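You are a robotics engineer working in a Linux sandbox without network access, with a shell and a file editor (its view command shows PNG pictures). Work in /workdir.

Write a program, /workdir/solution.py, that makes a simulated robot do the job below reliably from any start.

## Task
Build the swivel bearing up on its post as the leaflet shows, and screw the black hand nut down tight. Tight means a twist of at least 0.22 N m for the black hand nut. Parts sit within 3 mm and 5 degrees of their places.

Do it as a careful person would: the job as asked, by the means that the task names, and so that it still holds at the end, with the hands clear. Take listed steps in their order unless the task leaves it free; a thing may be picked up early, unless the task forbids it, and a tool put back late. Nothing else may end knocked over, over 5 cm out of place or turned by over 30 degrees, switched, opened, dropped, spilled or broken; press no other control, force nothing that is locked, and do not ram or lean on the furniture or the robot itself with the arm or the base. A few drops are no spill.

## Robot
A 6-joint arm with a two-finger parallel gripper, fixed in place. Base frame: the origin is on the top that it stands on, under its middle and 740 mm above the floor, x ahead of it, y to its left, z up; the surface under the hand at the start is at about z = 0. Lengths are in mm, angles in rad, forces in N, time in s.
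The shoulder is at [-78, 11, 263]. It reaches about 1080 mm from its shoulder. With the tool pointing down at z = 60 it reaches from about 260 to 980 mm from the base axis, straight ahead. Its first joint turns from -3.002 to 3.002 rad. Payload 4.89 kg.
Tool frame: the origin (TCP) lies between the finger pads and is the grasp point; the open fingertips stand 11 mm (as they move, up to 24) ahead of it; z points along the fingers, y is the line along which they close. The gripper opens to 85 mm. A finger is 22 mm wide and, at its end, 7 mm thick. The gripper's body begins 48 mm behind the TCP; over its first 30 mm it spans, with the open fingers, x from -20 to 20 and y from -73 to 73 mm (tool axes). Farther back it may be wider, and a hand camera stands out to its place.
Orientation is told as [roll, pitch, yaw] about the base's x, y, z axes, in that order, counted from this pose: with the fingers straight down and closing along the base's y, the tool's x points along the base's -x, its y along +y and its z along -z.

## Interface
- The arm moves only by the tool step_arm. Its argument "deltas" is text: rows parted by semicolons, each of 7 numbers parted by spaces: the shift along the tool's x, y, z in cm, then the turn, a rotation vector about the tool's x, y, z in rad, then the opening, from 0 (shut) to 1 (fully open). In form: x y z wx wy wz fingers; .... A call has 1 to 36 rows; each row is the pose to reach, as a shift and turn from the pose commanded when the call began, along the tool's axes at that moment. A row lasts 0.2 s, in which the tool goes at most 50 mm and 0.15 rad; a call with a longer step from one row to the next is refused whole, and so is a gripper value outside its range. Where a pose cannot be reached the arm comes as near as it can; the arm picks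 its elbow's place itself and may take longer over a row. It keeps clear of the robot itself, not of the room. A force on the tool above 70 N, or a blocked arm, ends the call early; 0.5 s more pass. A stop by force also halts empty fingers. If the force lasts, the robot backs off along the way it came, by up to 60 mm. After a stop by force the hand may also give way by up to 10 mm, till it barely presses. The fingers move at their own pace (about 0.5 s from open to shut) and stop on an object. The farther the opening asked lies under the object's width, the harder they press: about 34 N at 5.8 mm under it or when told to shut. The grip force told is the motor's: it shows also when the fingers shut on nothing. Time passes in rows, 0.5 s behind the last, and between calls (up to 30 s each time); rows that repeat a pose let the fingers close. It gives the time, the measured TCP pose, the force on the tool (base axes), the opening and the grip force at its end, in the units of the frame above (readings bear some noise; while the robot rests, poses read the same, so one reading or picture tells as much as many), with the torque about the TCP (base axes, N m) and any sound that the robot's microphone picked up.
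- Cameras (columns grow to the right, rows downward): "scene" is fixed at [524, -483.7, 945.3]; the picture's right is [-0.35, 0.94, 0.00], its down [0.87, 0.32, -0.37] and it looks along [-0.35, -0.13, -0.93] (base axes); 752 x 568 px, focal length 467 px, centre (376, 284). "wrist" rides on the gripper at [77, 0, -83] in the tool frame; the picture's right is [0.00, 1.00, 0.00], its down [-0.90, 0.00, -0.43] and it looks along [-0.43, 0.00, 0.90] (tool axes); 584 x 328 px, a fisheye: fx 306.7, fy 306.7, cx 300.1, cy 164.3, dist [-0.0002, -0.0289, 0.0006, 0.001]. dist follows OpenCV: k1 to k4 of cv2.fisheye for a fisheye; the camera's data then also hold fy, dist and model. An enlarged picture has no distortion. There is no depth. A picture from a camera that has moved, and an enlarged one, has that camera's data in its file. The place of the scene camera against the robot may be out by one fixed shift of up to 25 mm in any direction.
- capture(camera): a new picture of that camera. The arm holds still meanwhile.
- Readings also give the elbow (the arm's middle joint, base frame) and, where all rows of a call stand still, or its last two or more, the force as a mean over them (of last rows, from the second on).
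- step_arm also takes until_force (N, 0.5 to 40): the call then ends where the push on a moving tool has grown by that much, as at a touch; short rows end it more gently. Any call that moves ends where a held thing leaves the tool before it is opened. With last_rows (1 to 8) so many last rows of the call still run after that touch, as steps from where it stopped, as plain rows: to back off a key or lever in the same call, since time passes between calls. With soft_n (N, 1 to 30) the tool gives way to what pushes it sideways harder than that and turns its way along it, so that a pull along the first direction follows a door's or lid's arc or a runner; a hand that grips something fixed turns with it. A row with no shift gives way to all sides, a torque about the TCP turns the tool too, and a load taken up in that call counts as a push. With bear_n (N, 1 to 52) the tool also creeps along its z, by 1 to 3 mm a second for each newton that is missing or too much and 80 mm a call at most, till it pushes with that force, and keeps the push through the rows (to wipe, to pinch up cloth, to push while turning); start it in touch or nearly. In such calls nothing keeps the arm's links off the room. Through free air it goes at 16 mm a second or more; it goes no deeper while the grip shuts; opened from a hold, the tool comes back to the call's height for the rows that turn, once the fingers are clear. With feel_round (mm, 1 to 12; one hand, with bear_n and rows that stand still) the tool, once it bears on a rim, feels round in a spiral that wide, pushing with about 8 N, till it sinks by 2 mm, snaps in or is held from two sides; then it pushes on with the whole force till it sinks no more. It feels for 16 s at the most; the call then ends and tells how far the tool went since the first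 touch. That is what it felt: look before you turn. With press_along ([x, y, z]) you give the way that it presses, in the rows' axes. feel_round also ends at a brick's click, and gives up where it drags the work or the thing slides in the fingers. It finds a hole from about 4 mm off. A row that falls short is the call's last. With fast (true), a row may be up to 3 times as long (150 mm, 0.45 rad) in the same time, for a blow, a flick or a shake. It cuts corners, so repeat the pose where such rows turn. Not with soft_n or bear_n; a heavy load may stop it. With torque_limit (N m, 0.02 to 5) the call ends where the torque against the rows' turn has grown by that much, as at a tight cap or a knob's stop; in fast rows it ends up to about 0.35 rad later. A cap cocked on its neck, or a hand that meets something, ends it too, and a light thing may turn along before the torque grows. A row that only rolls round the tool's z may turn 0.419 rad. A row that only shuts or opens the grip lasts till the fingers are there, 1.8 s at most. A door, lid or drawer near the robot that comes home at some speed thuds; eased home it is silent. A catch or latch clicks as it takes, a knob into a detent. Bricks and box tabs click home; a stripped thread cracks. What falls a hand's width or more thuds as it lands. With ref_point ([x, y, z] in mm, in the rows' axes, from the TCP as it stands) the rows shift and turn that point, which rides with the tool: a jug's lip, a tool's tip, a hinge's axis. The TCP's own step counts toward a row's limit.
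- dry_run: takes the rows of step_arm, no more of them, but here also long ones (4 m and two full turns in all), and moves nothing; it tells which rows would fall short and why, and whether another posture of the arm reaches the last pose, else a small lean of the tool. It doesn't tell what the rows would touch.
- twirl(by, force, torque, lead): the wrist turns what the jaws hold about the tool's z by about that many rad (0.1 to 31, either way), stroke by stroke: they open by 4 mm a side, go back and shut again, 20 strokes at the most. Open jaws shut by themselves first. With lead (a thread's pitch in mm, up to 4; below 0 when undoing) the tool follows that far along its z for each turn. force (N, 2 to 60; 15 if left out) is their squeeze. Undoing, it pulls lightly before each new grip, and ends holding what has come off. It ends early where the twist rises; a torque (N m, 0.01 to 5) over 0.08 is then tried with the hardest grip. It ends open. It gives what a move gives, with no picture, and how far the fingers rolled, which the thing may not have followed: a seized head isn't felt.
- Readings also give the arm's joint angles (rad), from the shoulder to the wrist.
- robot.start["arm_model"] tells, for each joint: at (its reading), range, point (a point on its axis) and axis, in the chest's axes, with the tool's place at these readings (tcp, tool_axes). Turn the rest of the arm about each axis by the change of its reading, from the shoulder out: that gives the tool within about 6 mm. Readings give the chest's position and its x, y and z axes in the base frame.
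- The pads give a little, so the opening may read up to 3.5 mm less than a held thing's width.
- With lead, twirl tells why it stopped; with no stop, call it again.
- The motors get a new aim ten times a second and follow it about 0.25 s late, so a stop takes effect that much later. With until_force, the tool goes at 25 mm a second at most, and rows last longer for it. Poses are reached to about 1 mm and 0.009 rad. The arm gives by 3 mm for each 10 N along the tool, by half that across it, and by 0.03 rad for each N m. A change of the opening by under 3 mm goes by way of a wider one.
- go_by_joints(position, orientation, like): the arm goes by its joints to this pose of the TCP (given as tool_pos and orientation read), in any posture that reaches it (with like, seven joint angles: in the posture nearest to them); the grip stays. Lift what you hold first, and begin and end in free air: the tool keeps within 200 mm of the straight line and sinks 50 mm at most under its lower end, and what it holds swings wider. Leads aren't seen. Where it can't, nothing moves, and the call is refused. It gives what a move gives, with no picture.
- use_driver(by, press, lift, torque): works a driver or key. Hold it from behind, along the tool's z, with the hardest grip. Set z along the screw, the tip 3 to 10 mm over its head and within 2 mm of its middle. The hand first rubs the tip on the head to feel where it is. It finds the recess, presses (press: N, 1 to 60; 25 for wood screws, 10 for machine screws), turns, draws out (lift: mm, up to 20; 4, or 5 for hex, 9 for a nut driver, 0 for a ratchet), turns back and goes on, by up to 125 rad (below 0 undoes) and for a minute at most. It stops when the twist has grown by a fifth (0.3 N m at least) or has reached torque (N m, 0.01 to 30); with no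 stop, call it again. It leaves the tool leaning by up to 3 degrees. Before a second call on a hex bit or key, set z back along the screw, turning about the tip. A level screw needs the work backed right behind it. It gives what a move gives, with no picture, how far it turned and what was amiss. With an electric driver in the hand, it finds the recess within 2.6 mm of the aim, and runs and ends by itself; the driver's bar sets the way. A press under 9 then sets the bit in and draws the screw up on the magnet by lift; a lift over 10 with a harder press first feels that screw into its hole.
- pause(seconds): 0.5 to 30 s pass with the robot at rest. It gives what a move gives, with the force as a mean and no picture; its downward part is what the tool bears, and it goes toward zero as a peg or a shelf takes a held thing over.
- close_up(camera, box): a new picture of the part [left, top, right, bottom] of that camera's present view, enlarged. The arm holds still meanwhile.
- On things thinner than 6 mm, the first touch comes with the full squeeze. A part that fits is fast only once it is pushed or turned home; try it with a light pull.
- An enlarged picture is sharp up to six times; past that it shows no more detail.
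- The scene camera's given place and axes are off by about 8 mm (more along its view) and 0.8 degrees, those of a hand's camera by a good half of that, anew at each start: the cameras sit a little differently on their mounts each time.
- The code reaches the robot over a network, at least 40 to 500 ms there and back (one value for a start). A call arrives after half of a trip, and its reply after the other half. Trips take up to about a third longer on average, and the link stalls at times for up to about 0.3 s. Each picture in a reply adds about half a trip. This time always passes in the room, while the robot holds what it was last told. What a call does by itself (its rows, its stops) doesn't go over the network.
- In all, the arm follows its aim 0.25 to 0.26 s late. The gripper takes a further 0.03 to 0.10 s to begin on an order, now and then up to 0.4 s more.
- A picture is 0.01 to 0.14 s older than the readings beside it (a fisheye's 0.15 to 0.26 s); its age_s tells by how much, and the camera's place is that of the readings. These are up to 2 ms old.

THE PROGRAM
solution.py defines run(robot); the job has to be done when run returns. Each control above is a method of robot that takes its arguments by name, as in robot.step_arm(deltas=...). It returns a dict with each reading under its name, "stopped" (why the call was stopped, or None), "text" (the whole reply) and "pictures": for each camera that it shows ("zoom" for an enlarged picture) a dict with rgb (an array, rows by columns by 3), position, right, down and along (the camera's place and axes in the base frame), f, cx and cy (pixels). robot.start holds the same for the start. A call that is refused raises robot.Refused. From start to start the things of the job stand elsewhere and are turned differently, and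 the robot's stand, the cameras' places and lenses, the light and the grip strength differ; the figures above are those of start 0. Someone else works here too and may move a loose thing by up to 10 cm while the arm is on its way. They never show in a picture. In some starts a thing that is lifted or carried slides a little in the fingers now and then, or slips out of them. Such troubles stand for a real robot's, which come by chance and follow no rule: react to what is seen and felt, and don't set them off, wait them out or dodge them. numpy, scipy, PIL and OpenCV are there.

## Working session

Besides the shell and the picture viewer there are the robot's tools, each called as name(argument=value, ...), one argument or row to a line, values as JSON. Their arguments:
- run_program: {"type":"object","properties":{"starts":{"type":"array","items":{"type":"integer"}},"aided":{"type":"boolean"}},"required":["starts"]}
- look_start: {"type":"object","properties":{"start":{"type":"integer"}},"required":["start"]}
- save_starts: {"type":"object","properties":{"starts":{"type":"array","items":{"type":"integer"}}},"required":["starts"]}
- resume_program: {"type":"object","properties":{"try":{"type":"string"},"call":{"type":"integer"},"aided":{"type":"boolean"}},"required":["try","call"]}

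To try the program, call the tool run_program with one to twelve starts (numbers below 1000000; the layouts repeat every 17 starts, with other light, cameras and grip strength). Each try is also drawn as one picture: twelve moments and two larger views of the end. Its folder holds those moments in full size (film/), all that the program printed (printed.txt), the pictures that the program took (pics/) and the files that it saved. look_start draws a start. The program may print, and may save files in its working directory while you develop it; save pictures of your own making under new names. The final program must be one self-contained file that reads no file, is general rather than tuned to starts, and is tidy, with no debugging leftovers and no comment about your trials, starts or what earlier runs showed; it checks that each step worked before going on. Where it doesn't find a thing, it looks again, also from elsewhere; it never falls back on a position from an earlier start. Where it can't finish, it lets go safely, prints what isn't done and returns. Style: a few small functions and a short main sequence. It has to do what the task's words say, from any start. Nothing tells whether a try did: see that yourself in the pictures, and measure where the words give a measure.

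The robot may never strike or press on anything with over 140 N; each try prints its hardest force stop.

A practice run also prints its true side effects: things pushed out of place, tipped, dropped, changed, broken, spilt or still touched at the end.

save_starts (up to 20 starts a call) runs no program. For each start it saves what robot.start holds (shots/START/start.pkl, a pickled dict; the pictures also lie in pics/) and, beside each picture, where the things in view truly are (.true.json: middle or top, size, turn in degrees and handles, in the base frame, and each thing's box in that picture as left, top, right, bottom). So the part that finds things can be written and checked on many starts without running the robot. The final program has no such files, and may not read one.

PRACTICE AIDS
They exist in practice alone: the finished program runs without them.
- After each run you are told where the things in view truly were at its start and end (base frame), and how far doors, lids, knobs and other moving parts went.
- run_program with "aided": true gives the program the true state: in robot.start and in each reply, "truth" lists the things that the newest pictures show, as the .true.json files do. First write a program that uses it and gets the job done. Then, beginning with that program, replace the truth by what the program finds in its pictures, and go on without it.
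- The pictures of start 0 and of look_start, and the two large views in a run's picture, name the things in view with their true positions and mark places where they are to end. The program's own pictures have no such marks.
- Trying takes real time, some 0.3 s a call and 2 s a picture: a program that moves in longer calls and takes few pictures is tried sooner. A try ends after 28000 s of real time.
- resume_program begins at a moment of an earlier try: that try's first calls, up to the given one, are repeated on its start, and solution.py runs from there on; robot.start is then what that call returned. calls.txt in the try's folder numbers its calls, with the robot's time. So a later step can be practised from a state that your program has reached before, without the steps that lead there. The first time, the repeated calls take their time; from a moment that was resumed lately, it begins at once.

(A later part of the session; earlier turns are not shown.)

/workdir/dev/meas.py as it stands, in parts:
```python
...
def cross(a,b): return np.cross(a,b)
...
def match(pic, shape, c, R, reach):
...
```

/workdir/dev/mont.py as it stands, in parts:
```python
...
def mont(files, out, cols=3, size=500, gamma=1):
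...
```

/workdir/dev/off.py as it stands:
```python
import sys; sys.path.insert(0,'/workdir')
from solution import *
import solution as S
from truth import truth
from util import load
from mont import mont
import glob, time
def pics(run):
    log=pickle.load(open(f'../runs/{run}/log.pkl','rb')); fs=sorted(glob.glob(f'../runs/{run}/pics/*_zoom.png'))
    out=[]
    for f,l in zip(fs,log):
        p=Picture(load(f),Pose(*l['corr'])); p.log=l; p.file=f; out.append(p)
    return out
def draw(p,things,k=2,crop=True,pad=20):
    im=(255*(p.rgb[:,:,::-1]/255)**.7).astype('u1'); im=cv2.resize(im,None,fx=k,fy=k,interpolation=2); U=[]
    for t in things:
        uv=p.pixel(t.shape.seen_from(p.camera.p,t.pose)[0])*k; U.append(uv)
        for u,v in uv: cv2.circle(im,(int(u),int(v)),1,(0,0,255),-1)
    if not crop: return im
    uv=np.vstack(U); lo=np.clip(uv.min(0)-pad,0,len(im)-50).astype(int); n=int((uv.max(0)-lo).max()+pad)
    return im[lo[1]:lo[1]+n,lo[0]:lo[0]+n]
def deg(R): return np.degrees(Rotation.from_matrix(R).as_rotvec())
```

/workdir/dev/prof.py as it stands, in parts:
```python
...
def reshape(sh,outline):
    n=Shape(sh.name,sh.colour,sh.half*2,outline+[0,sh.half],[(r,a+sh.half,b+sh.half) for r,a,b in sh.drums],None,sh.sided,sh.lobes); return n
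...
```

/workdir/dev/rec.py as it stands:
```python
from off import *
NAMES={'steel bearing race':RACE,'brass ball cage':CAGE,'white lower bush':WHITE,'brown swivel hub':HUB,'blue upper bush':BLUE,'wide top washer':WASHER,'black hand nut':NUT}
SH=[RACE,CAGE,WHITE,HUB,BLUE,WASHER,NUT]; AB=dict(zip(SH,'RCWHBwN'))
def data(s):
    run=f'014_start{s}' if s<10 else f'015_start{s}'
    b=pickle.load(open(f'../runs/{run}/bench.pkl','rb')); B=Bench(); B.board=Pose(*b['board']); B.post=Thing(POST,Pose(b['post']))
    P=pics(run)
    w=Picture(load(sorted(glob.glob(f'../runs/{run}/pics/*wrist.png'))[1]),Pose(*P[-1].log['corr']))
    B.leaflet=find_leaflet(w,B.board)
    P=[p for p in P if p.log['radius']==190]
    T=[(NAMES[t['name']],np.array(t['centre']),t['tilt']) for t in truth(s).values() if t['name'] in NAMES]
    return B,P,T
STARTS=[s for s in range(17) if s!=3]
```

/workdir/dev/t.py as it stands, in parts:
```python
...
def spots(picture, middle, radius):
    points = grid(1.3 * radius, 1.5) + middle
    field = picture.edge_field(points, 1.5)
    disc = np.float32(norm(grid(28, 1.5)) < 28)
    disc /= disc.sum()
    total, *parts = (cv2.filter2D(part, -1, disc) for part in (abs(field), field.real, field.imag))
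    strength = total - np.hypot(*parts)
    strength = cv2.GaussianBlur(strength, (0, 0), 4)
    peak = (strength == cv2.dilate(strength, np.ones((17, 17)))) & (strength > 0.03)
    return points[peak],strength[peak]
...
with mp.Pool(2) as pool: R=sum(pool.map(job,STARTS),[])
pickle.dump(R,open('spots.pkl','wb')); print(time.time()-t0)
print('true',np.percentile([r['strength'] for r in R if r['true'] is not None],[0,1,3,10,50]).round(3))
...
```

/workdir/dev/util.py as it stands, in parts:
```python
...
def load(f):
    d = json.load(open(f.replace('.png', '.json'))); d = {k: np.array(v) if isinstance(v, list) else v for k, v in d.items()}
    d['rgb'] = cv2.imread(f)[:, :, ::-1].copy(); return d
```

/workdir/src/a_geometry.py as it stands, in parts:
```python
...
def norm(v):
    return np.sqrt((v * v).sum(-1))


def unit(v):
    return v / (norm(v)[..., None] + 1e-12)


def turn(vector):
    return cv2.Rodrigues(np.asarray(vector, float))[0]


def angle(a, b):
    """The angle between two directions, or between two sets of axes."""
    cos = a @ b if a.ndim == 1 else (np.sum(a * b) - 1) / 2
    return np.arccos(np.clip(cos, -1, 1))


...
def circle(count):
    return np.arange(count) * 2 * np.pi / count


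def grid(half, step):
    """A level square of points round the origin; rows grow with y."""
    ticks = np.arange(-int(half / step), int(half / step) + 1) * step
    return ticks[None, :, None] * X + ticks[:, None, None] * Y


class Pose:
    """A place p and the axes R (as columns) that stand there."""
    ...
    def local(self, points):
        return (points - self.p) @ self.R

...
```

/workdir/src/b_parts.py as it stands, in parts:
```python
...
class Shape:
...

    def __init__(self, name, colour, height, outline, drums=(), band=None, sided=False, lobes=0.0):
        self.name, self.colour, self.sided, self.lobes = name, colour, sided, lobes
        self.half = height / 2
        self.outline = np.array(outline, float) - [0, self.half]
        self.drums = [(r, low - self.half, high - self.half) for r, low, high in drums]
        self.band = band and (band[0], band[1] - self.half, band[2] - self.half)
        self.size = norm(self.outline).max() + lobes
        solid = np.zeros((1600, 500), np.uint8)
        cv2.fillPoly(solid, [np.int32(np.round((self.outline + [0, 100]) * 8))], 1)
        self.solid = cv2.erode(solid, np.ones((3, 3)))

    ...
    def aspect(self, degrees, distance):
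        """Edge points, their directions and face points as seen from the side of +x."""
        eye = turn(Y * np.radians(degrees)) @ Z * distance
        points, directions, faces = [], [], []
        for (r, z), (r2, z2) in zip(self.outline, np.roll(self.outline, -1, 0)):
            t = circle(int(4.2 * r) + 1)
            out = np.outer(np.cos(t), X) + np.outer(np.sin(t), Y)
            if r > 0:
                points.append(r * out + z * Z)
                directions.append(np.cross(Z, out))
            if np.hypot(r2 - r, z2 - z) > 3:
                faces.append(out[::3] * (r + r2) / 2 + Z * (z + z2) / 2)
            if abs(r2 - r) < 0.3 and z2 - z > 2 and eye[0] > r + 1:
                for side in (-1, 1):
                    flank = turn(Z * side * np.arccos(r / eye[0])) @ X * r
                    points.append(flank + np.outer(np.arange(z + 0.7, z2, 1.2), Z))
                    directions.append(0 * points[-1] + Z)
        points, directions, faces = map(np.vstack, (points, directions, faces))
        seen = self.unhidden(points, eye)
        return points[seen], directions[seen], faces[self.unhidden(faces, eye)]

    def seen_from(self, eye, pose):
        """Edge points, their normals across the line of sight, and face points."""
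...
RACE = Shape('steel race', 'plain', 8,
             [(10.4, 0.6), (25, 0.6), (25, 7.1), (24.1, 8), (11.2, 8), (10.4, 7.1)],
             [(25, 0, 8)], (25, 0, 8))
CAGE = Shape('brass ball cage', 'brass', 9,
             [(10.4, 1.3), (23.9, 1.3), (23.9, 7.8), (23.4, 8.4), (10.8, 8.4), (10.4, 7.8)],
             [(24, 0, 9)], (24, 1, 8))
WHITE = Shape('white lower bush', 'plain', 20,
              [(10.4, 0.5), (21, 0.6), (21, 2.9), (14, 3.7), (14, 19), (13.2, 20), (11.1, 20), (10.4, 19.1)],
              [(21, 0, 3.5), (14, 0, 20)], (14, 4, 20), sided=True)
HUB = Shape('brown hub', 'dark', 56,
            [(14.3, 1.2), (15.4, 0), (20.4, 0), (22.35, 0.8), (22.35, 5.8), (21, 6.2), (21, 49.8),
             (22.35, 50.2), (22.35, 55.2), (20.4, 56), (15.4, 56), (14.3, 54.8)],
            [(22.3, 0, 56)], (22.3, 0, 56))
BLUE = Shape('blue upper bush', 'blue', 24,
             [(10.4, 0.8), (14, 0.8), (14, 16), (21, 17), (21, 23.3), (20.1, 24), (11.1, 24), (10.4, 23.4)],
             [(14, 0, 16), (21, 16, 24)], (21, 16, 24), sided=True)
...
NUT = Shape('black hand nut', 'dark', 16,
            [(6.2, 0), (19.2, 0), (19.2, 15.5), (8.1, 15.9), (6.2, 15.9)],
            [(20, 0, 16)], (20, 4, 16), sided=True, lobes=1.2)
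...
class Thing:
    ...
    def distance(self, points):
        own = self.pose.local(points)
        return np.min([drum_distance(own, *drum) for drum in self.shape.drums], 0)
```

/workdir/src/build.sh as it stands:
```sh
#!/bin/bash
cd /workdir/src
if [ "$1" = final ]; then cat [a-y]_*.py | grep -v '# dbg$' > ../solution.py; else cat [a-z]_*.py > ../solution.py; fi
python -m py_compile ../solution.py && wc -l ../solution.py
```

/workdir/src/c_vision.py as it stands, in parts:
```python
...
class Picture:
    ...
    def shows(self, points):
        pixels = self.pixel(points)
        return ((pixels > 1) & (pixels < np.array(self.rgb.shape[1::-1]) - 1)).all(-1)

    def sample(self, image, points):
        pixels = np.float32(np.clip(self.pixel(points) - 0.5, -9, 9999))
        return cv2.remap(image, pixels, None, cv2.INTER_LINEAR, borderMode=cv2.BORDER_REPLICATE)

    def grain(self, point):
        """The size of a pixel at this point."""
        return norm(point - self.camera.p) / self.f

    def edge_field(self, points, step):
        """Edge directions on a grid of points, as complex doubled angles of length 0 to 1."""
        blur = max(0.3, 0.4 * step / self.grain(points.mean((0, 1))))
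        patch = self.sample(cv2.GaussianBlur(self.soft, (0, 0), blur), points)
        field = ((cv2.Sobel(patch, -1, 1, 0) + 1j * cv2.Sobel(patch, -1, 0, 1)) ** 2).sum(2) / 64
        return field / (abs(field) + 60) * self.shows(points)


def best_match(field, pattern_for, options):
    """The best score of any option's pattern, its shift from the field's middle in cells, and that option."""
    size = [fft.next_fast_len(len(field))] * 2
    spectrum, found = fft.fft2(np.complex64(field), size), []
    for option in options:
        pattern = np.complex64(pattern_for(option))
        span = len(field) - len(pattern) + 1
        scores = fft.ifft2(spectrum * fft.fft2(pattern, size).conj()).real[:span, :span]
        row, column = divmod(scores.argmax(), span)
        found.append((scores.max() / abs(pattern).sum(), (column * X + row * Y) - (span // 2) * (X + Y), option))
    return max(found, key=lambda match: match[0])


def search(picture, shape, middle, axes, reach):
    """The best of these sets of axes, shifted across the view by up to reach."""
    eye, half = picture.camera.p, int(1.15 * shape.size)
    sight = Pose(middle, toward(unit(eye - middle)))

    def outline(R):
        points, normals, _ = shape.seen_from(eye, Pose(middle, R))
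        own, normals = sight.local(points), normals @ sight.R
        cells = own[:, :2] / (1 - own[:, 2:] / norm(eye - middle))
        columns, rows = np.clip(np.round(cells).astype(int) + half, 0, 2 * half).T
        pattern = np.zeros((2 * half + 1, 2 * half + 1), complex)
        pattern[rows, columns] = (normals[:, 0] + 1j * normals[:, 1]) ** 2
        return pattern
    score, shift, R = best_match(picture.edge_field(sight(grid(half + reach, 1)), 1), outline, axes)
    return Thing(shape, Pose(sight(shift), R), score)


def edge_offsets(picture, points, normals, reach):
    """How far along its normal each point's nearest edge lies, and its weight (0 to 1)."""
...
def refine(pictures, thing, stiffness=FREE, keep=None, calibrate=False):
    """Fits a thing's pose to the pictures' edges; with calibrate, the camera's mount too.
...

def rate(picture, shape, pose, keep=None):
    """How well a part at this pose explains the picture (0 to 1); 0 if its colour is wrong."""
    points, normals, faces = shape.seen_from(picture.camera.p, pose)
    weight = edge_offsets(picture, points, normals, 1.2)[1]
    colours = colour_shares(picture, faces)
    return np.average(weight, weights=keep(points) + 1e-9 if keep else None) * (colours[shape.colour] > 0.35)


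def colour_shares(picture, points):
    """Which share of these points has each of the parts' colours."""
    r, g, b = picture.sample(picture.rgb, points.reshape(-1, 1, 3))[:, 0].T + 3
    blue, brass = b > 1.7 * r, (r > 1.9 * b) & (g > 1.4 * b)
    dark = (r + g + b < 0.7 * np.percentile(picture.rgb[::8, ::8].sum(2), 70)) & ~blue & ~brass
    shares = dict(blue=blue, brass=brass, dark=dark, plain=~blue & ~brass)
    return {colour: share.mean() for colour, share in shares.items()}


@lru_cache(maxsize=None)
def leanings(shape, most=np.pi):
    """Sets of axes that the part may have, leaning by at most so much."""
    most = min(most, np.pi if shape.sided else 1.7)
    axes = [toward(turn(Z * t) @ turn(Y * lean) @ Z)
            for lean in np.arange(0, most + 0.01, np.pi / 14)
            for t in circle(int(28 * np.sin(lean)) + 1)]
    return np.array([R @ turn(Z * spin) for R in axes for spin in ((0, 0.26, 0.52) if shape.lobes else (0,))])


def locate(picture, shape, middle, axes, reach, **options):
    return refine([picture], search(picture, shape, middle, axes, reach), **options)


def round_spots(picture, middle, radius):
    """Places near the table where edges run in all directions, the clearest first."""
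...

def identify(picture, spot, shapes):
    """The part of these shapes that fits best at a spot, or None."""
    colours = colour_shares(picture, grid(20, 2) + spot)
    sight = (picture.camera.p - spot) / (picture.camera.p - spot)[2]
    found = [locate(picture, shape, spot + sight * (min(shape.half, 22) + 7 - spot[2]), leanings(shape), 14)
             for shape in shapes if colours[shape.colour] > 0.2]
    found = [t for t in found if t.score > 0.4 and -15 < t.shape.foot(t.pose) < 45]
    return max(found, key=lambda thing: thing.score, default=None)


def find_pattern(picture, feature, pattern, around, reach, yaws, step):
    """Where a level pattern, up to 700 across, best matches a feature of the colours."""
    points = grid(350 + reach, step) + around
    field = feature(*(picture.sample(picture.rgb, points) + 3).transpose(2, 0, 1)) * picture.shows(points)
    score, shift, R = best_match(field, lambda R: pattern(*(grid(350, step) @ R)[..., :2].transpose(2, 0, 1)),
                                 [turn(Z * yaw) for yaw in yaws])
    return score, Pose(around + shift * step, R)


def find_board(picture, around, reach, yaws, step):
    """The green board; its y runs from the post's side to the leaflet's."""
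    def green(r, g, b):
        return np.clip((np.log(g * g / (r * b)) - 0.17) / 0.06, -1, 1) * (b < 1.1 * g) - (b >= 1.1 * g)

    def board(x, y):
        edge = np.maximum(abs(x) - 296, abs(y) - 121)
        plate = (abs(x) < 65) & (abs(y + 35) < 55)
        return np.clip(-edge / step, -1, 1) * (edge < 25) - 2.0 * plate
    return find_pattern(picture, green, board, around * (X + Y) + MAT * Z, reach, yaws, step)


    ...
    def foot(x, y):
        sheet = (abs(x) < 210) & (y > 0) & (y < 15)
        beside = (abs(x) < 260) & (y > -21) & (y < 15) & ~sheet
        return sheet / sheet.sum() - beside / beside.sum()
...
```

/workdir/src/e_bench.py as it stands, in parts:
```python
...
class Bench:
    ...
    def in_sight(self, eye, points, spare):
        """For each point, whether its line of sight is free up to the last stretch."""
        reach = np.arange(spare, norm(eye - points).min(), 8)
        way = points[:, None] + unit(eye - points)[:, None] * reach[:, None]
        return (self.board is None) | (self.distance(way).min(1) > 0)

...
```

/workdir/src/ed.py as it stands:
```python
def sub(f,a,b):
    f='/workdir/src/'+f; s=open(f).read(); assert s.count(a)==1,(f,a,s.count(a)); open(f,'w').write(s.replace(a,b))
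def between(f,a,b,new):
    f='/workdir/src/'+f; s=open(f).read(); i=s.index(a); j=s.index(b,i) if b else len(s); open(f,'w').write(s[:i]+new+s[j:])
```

View /workdir/pics/m.png

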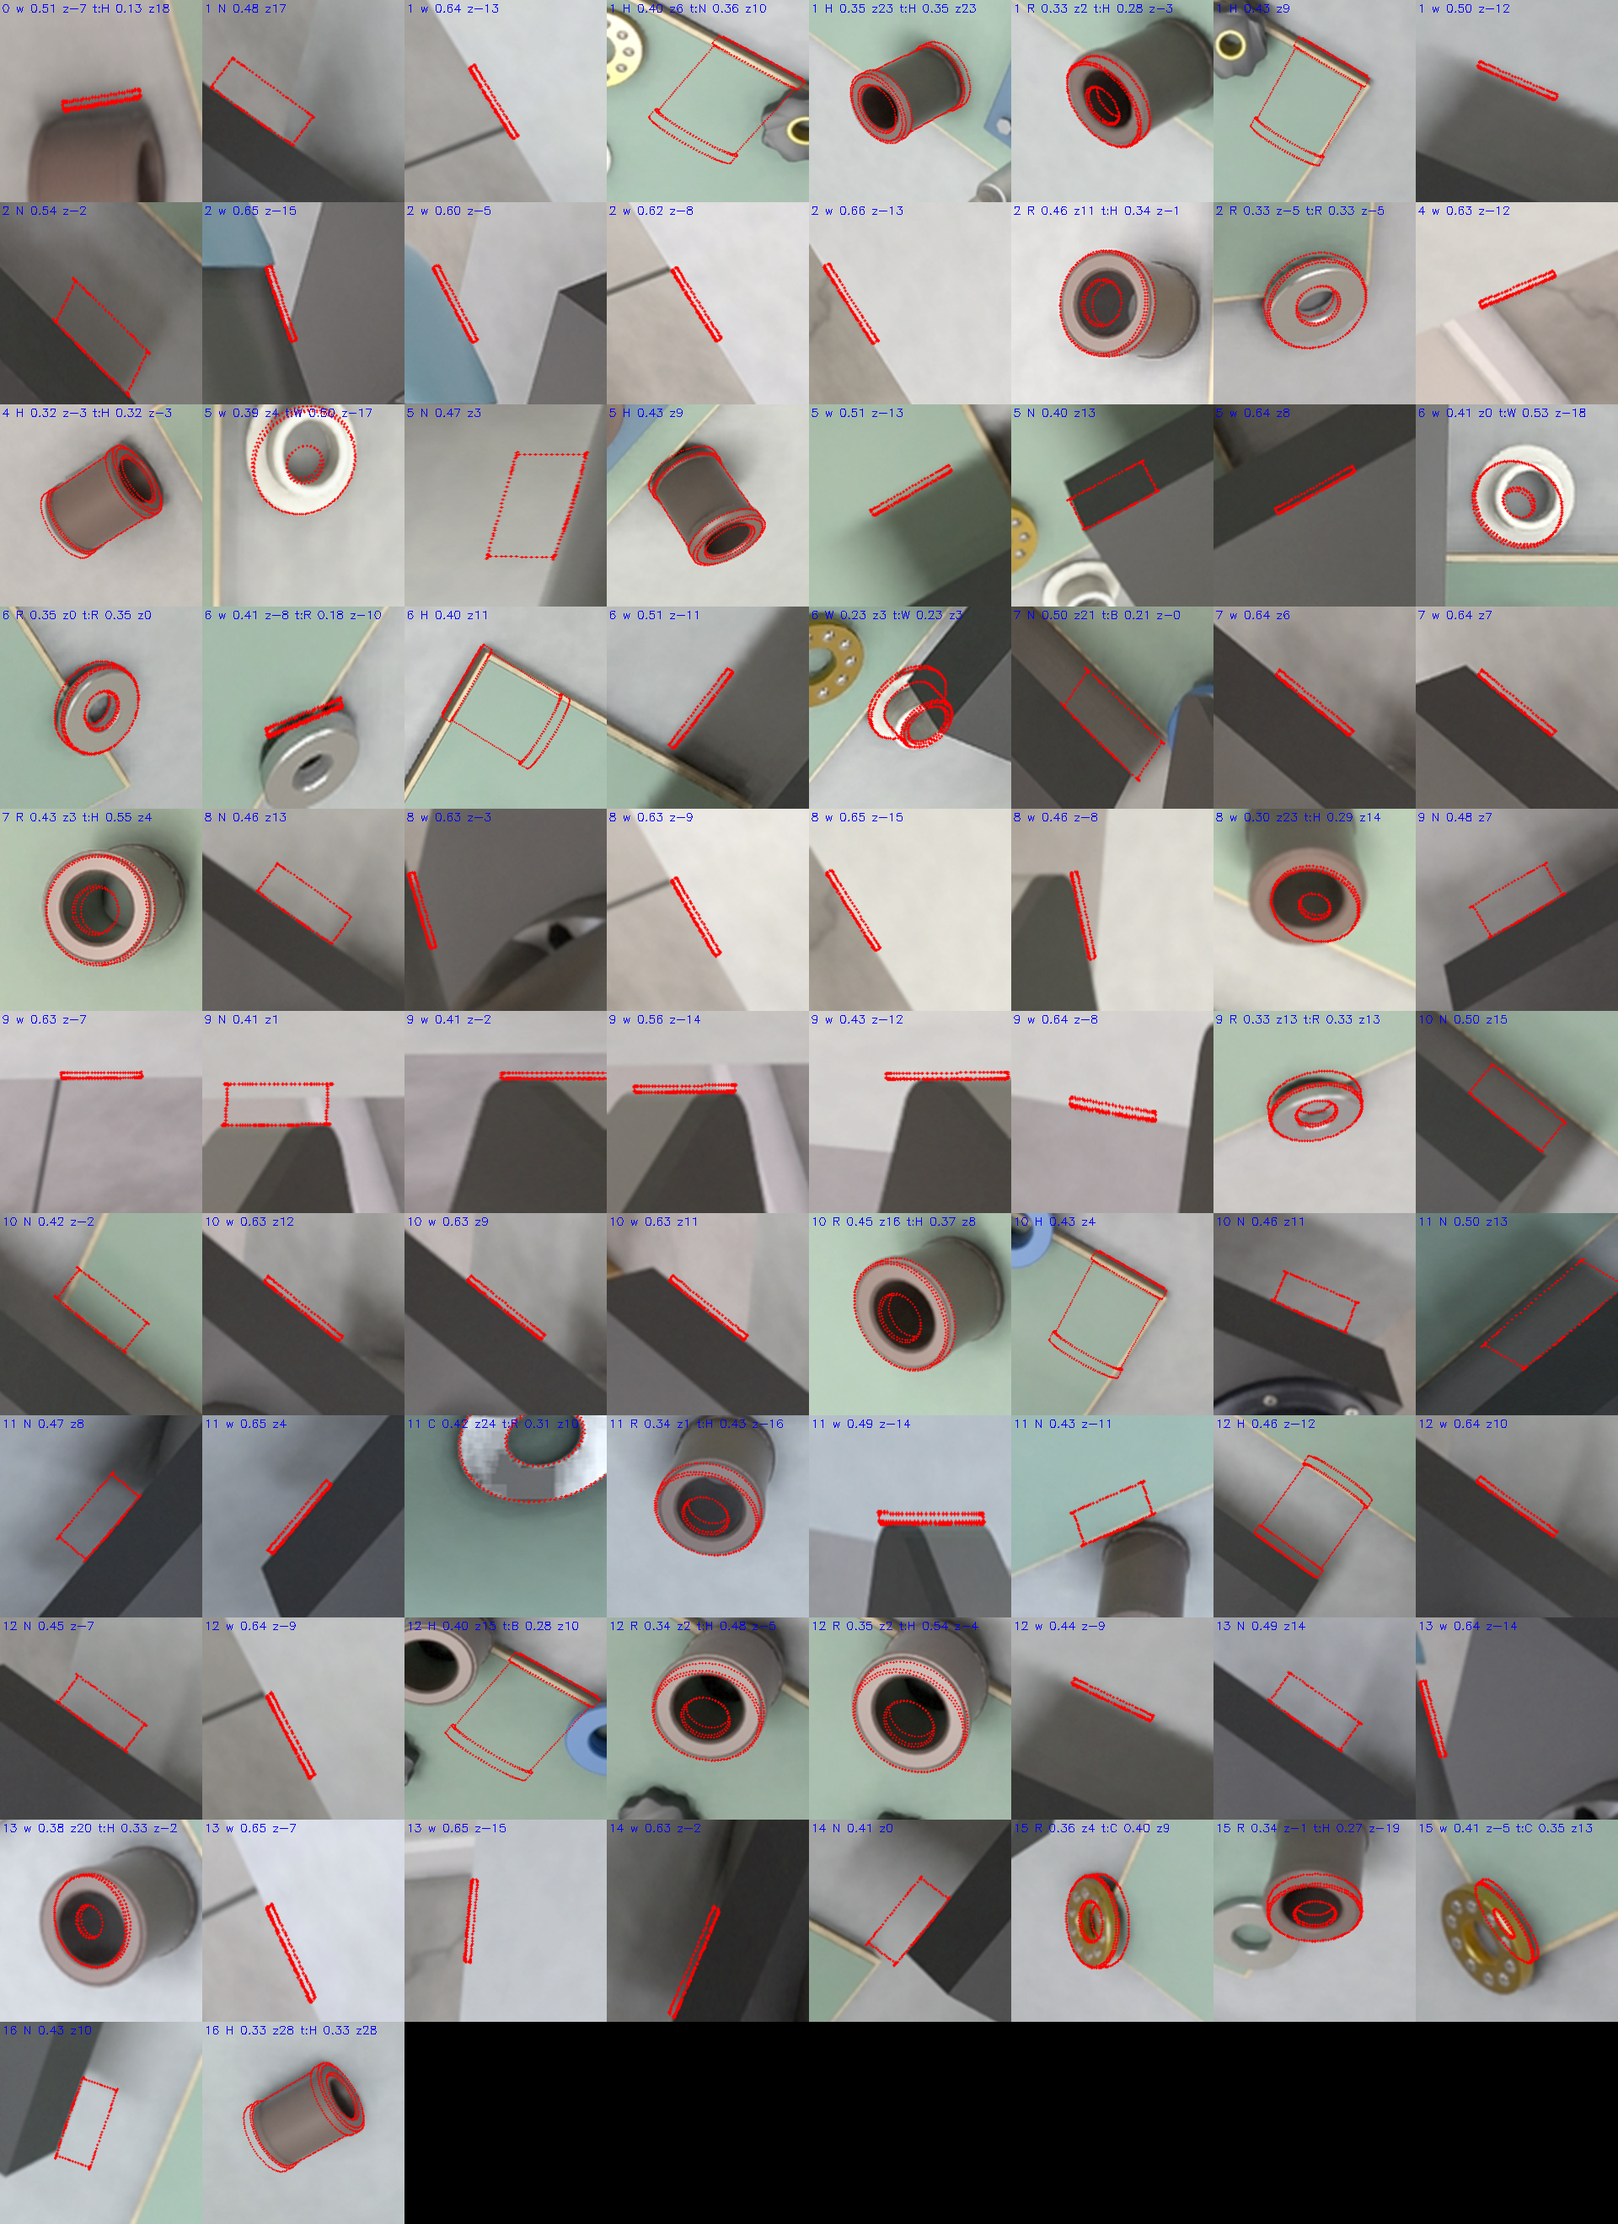

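```bash
cd /workdir/src; python3 - <<'EOF'
from ed import *
sub('c_vision.py','''        pattern[rows, columns] = (normals[:, 0] + 1j * normals[:, 1]) ** 2
        return pattern
''','''        pattern[rows, columns] = (normals[:, 0] + 1j * normals[:, 1]) ** 2
        return pattern / abs(pattern).sum() - (pattern != 0) * pattern.sum() / abs(pattern).sum() ** 2
''')
sub('c_vision.py','scores.max() / abs(pattern).sum(),','scores.max(),')
between('c_vision.py','    score, shift, R = best_match(field, lambda','def find_board','''
    def cells(R):
        values = pattern(*(grid(350, step) @ R)[..., :2].transpose(2, 0, 1))
        return values / abs(values).sum()
    score, shift, R = best_match(field, cells, [turn(Z * yaw) for yaw in yaws])
    return score, Pose(around + shift * step, R)


''')
between('c_vision.py','def rate(','@lru_cache','''def rate(picture, shape, pose, keep=None):
    """How well a part at this pose explains the picture (0 to 1): bore and rim, in all directions."""
    points, normals, faces = shape.seen_from(picture.camera.p, pose)
    offset, weight = edge_offsets(picture, points, normals, 1.2)
    along = unit(np.cross(normals, picture.camera.p - points))
    steps = np.stack([normals, -normals, along, -along], 1) * 0.8 * picture.grain(pose.p)
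    values = picture.sample(picture.soft, (points + normals * offset[:, None])[:, None] + steps)
    across, lengthwise = norm(values[:, ::2] - values[:, 1::2]).T ** 2
    kept = (keep(points) if keep else np.ones(len(points))) + 1e-9
    weight = weight * kept * np.maximum(across - lengthwise, 0) / (across + lengthwise + 1e-6)
    in_bore = norm(pose.local(points)[:, :2]) < shape.bore + 2
    bore, rim = ((weight[k].sum() + 9 * weight.sum() / kept.sum()) / (kept[k].sum() + 9) for k in (in_bore, ~in_bore))
    one_sided = abs(weight @ (normals @ picture.camera.R @ [1, 1j, 0]) ** 2) / (weight.sum() + 1e-6)
    return np.sqrt(bore * rim) * (1 - one_sided ** 2) * looks_like(picture, shape, pose, faces)


def looks_like(picture, shape, pose, faces):
    """Whether the faces have the part's colour, and show balls only on the cage."""
    r, g, b = picture.sample(picture.rgb, faces[None])[0].T + 3
    dark = np.mean(r + g + b < 0.7 * np.percentile(picture.rgb[::8, ::8].sum(2), 70))
    top = shape.half * np.sign(pose.local(picture.camera.p)[2])
    track = picture.sample(picture.soft, pose(17.3 * spokes(60) + top * Z)[None])[0]
    balls = norm(abs(np.exp(10j * circle(60)) @ track)) / 60
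    checks = {NUT: dark > 0.4, HUB: dark > 0.1, WHITE: dark < 0.6, RACE: balls < 8, CAGE: balls > 4}
    return checks.get(shape, True) and (np.mean(b > 1.7 * r) > 0.4) == (shape is BLUE)


''')
sub('a_geometry.py','''def grid(''','''def spokes(count):
    """Level directions, evenly spread."""
    return np.outer(np.cos(circle(count)), X) + np.outer(np.sin(circle(count)), Y)


def grid(''')
sub('b_parts.py','''            t = circle(int(4.2 * r) + 1)
            out = np.outer(np.cos(t), X) + np.outer(np.sin(t), Y)
''','''            out = spokes(int(4.2 * r) + 1)
''')
sub('b_parts.py','''        self.size = norm(self.outline).max() + lobes
''','''        self.size, self.bore = norm(self.outline).max() + lobes, self.outline[:, 0].min()
''')
sub('b_parts.py','name, colour, height','name, height')
sub('b_parts.py','self.name, self.colour, self.sided, self.lobes = name, colour, sided, lobes','self.name, self.sided, self.lobes = name, sided, lobes')
s=open('b_parts.py').read()
for c in ('plain','brass','dark','blue'): s=s.replace(", '%s', "%c,", ")
open('b_parts.py','w').write(s)
between('c_vision.py','def identify','def find_pattern','''def identify(picture, spot, shapes, wanted=None):
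    """The part of these shapes that fits best at a spot, or None; the wanted one may lie any way up."""
    sight = (picture.camera.p - spot) / (picture.camera.p - spot)[2]
    found = [locate(picture, shape, spot + sight * (min(shape.half, 22) + 9 - spot[2]),
                    leanings(shape, np.pi if shape in (HUB, wanted) else 0.7), 24) for shape in shapes]
    found = [t for t in found if t.score > 0.3 and -25 < t.shape.foot(t.pose) < 45]
    return max(found, key=lambda thing: thing.score, default=None)


''')
sub('c_vision.py','strength > 0.03','strength > 0.06')
EOF
./build.sh; cd ../dev; OMP_NUM_THREADS=1 OPENBLAS_NUM_THREADS=1 python3 t.py; cat > t3.py <<'EOF'
from rec import *
np.set_printoptions(precision=2,suppress=True,linewidth=200)
R=[r for r in pickle.load(open('spots.pkl','rb')) if r['res']]; N='RCWHBwN'; ims=[]
for s in STARTS:
    B,P,T=data(s)
    for o in R:
        if o['s']!=s: continue
        p=P[o['ip']]; o['th']=[Thing(sh,Pose(x[4],x[5]),rate(p,sh,Pose(x[4],x[5]))) for sh,x in zip(SH,o['res'])]
        o['g']=g=np.array([t.score*(-25<t.shape.foot(t.pose)<45) for t in o['th']]); b=g.argmax()
        o['tsh']=SH.index(T[o['true']][0]) if o['true'] is not None else None
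        o['full']=o['true'] is not None and p.shows(T[o['true']][1]+grid(25,25).reshape(-1,3)).all()
        bad=(o['tsh'] is None and g[b]>.28) or (o['tsh'] is not None and (b!=o['tsh'] and g[b]>.28 or o['full'] and g[b]<.32))
        if bad:
            t=o['th'][b]; im=cv2.resize(draw(p,[t],2,True,60),(240,240))
            cv2.putText(im,f"{o['s']} {N[b]} {g[b]:.2f} z{t.shape.foot(t.pose):.0f}"+(f" t:{N[o['tsh']]} {o['th'][o['tsh']].score:.2f}" if o['tsh'] is not None else ''),(2,14),0,.45,(255,0,0),1); ims.append(im)
for i in range(7):
    A=np.array([o['g'] for o in R if o['tsh']==i and o['full']]); Fa=np.array([o['g'][i] for o in R if o['tsh'] is None])
    print(N[i],len(A),'own',np.percentile(A[:,i],[0,10,50]),'others max',A.max(0),'false',np.percentile(Fa,[90,99,100]))
print(len(ims)); mont(ims,'/workdir/pics/m.png',8,240)
EOF
python3 t3.py
```

```text
808 ../solution.py
204.70011234283447
true [0.033 0.062 0.092 0.214 0.454]
false [0.045 0.092 0.173 0.211 0.251 0.407] 516
R 67 own [0.25 0.38 0.52] others max [0.65 0.   0.26 0.24 0.   0.35 0.25] false [0.11 0.21 0.4 ]
C 29 own [0.   0.28 0.69] others max [0.29 0.77 0.33 0.28 0.   0.37 0.3 ] false [0.   0.17 0.19]
W 31 own [0.21 0.42 0.58] others max [0.37 0.33 0.67 0.33 0.   0.55 0.15] false [0.12 0.18 0.27]
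H 43 own [0.19 0.29 0.44] others max [0.26 0.   0.19 0.57 0.   0.24 0.23] false [0.21 0.33 0.44]
B 26 own [0.55 0.57 0.6 ] others max [0.   0.   0.   0.27 0.67 0.   0.  ] false [0.   0.   0.29]
w 28 own [0.49 0.53 0.65] others max [0.28 0.   0.25 0.21 0.   0.76 0.  ] false [0.13 0.28 0.43]
N 24 own [0.46 0.49 0.65] others max [0.28 0.2  0.   0.24 0.   0.45 0.75] false [0.13 0.21 0.25]
31
```

View /workdir/pics/m.png

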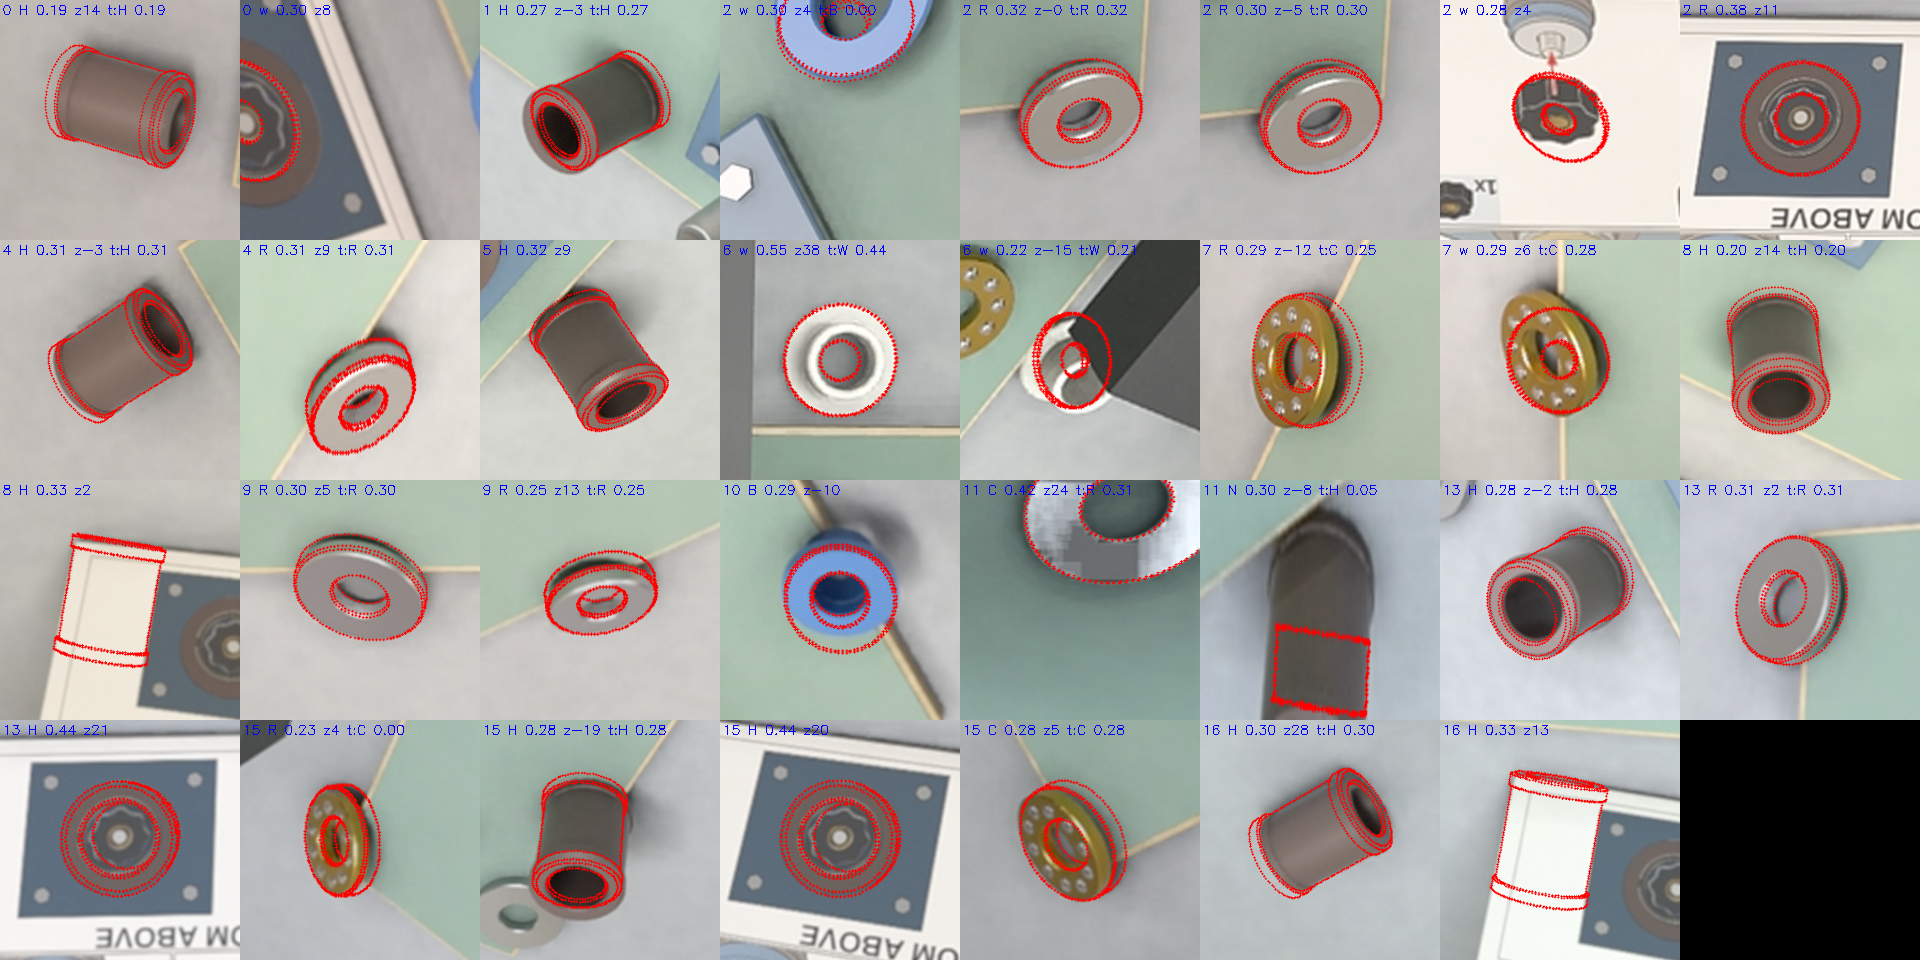

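```bash
cd /workdir/src; python3 - <<'EOF'
from ed import *
sub('c_vision.py','''def best_match(field, pattern_for, options):
    """The best score of any option's pattern, its shift from the field's middle in cells, and that option."""''','''def matches(field, pattern_for, options):
    """For each option's pattern, best first: its score, its shift from the field's middle, the option."""''')
sub('c_vision.py','''    return max(found, key=lambda match: match[0])


def search(picture, shape, middle, axes, reach):
    """The best of these sets of axes, shifted across the view by up to reach."""''','''    return sorted(found, key=lambda match: -match[0])


def search(picture, shape, middle, axes, reach):
    """The likeliest poses with one of these sets of axes, shifted across the view by up to reach."""''')
sub('c_vision.py','''    score, shift, R = best_match(picture.edge_field(sight(grid(half + reach, 1)), 1), outline, axes)
    return Thing(shape, Pose(sight(shift), R), score)
''','''    found = matches(picture.edge_field(sight(grid(half + reach, 1)), 1), outline, axes)
    return [Thing(shape, Pose(sight(shift), R)) for score, shift, R in found[:5] if score > 0.2]
''')
sub('c_vision.py','best_match(field, cells, [turn(Z * yaw) for yaw in yaws])','matches(field, cells, [turn(Z * yaw) for yaw in yaws])[0]')
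sub('c_vision.py','''    return refine([picture], search(picture, shape, middle, axes, reach), **options)
''','''    return best([refine([picture], thing, **options) for thing in search(picture, shape, middle, axes, reach)])


def best(things, least=0.25):
    return max((t for t in things if t and t.score > least), key=lambda thing: thing.score, default=None)
''')
sub('c_vision.py','''    found = [t for t in found if t.score > 0.3 and -25 < t.shape.foot(t.pose) < 45]
    return max(found, key=lambda thing: thing.score, default=None)
''','''    return best([t for t in found if t and -25 < t.shape.foot(t.pose) < 31])
''')
EOF
./build.sh; cd ../dev; cat > t.py <<'EOF'
from rec import *
import multiprocessing as mp
def job(s):
    cv2.setNumThreads(1); t0=time.process_time()
    B,P,T=data(s); out=[]
    for ip,p in enumerate(P):
        sp=round_spots(p,p.log['point'],190)
        for q in sp[B.in_sight(p.camera.p,sp,20)]:
            t=identify(p,q,SH)
            if t and B.distance(t.pose.p+8*Z)>0 and B.in_sight(p.camera.p,t.pose.p[None],12)[0]: out.append((ip,SH.index(t.shape),t.pose.p,t.pose.R,t.score))
    return out,time.process_time()-t0
with mp.Pool(2) as pool: R=dict(zip(STARTS,pool.map(job,STARTS)))
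pickle.dump(R,open('seen.pkl','wb'))
EOF
OMP_NUM_THREADS=1 OPENBLAS_NUM_THREADS=1 python3 t.py; cat > t3.py <<'EOF'
from rec import *
R=pickle.load(open('seen.pkl','rb')); ims=[]
for s in STARTS:
    B,P,T=data(s); out,cpu=R[s]; txt=[]; used=set()
    for sh,c,tl in T:
        m=[(i,o) for i,o in enumerate(out) if SH[o[1]] is sh and norm(o[2]-c)<28]; used|={i for i,_ in m}
        if not m: txt.append(AB[sh]+' NONE'); continue
        o=max([o for _,o in m],key=lambda o:o[4]); a=np.degrees(angle(o[3][:,2],Z)); a=a if sh.sided else min(a,180-a)
        txt.append(f'{AB[sh]}{len(m)} {o[4]:.2f} {norm(o[2]-c):.0f}mm {a-min(tl,180-tl):.0f}°')
    for i,o in enumerate(out):
        if i not in used:
            t=Thing(SH[o[1]],Pose(o[2],o[3])); im=cv2.resize(draw(P[o[0]],[t],2,True,60),(240,240)); cv2.putText(im,f"{s} {AB[t.shape]} {o[4]:.2f} z{t.shape.foot(t.pose):.0f}",(2,14),0,.45,(255,0,0),1); ims.append(im)
    print(s,'%.0fs'%cpu,' | '.join(txt))
mont(ims,'/workdir/pics/m.png',8,240)
EOF
python3 t3.py
```

```text
811 ../solution.py
0 42s R2 0.56 9mm 2° | C3 0.77 3mm 14° | R2 0.51 5mm -0° | H2 0.43 2mm -0° | B3 0.62 2mm 1° | w1 0.75 6mm 3° | N2 0.65 2mm 1° | W2 0.57 3mm 0°
1 48s R3 0.52 1mm -0° | C2 0.69 8mm 2° | R1 0.54 1mm 1° | W2 0.57 6mm 0° | H4 0.57 5mm 1° | B2 0.59 18mm 20° | w1 0.74 8mm 2° | N1 0.37 3mm 2°
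2 47s R1 0.61 8mm 1° | C1 0.76 7mm 2° | R2 0.54 1mm -1° | W2 0.66 7mm 1° | H4 0.57 8mm 0° | B1 0.61 3mm 0° | w1 0.74 9mm 2° | N2 0.72 3mm 0°
4 41s R4 0.52 2mm -2° | C1 0.74 7mm 2° | R2 0.52 2mm 0° | W4 0.65 3mm -1° | H2 0.51 2mm -0° | B2 0.64 2mm 1° | w1 0.76 7mm 1° | N3 0.77 5mm 12°
5 52s R2 0.58 5mm 1° | C3 0.75 4mm 6° | R3 0.61 6mm 1° | W3 0.57 11mm 1° | H4 0.47 2mm 0° | B1 0.60 1mm 2° | w1 0.76 7mm 2° | N1 0.54 6mm -4°
6 46s R2 0.61 4mm 0° | C3 0.69 11mm 12° | R4 0.57 2mm -0° | W3 0.62 14mm 1° | H3 0.56 1mm -0° | B2 0.67 2mm 1° | w2 0.75 9mm 2° | N2 0.74 5mm 1°
7 44s R2 0.65 3mm 0° | C1 0.46 4mm -0° | R2 0.59 2mm 0° | W2 0.62 6mm 1° | H2 0.56 6mm 1° | B2 0.63 2mm 1° | w1 0.73 10mm 2° | N2 0.70 1mm 1°
8 48s R2 0.51 15mm 2° | C4 0.76 4mm 1° | R1 0.60 6mm 1° | W2 0.61 2mm 1° | H2 0.47 6mm 0° | B2 0.57 4mm 0° | w1 0.75 7mm 2° | N2 0.73 2mm 1°
9 37s R1 0.54 2mm 4° | C1 0.69 4mm 1° | R3 0.57 7mm 0° | W2 0.63 4mm -0° | H3 0.54 4mm 1° | B4 0.61 2mm 0° | w1 0.73 9mm 2° | N2 0.65 3mm 1°
10 39s R2 0.58 6mm 2° | C2 0.74 7mm 1° | R1 0.60 8mm 1° | W1 0.50 2mm 0° | H4 0.53 7mm 0° | B3 0.58 2mm 0° | w2 0.72 6mm 2° | N3 0.65 2mm 1°
11 36s R2 0.62 5mm 0° | C1 0.69 1mm 1° | R2 0.61 2mm 1° | W1 0.61 6mm 1° | H4 0.54 9mm 0° | B3 0.67 2mm 1° | w1 0.75 9mm 1° | N2 0.64 4mm -2°
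12 35s R2 0.55 2mm 1° | C1 0.70 3mm 1° | R4 0.59 1mm 2° | W2 0.61 3mm -0° | H2 0.51 1mm 1° | B2 0.60 7mm 2° | w1 0.73 8mm 2° | N2 0.72 4mm 1°
13 37s R2 0.31 3mm -4° | C2 0.52 11mm -2° | R2 0.62 5mm 1° | W3 0.66 3mm -0° | H2 0.55 8mm 0° | B1 0.58 3mm 1° | w1 0.75 7mm 1° | N1 0.65 4mm 2°
14 36s R3 0.60 8mm 2° | C3 0.70 3mm 1° | R4 0.62 3mm 0° | W3 0.67 3mm 0° | H3 0.51 5mm 1° | B2 0.61 1mm 0° | w1 0.76 7mm 2° | N2 0.67 4mm 1°
15 38s R2 0.54 2mm 4° | C2 0.37 7mm -0° | R2 0.55 9mm 8° | W2 0.59 7mm 1° | H2 0.42 20mm 25° | B1 0.61 4mm 0° | w1 0.74 10mm 2° | N2 0.71 4mm 0°
16 39s R4 0.55 10mm 3° | C2 0.72 2mm 0° | R1 0.52 1mm 6° | W1 0.57 3mm 1° | H1 0.34 1mm -1° | B4 0.61 4mm 0° | w2 0.75 7mm 2° | N3 0.70 2mm 1°
```

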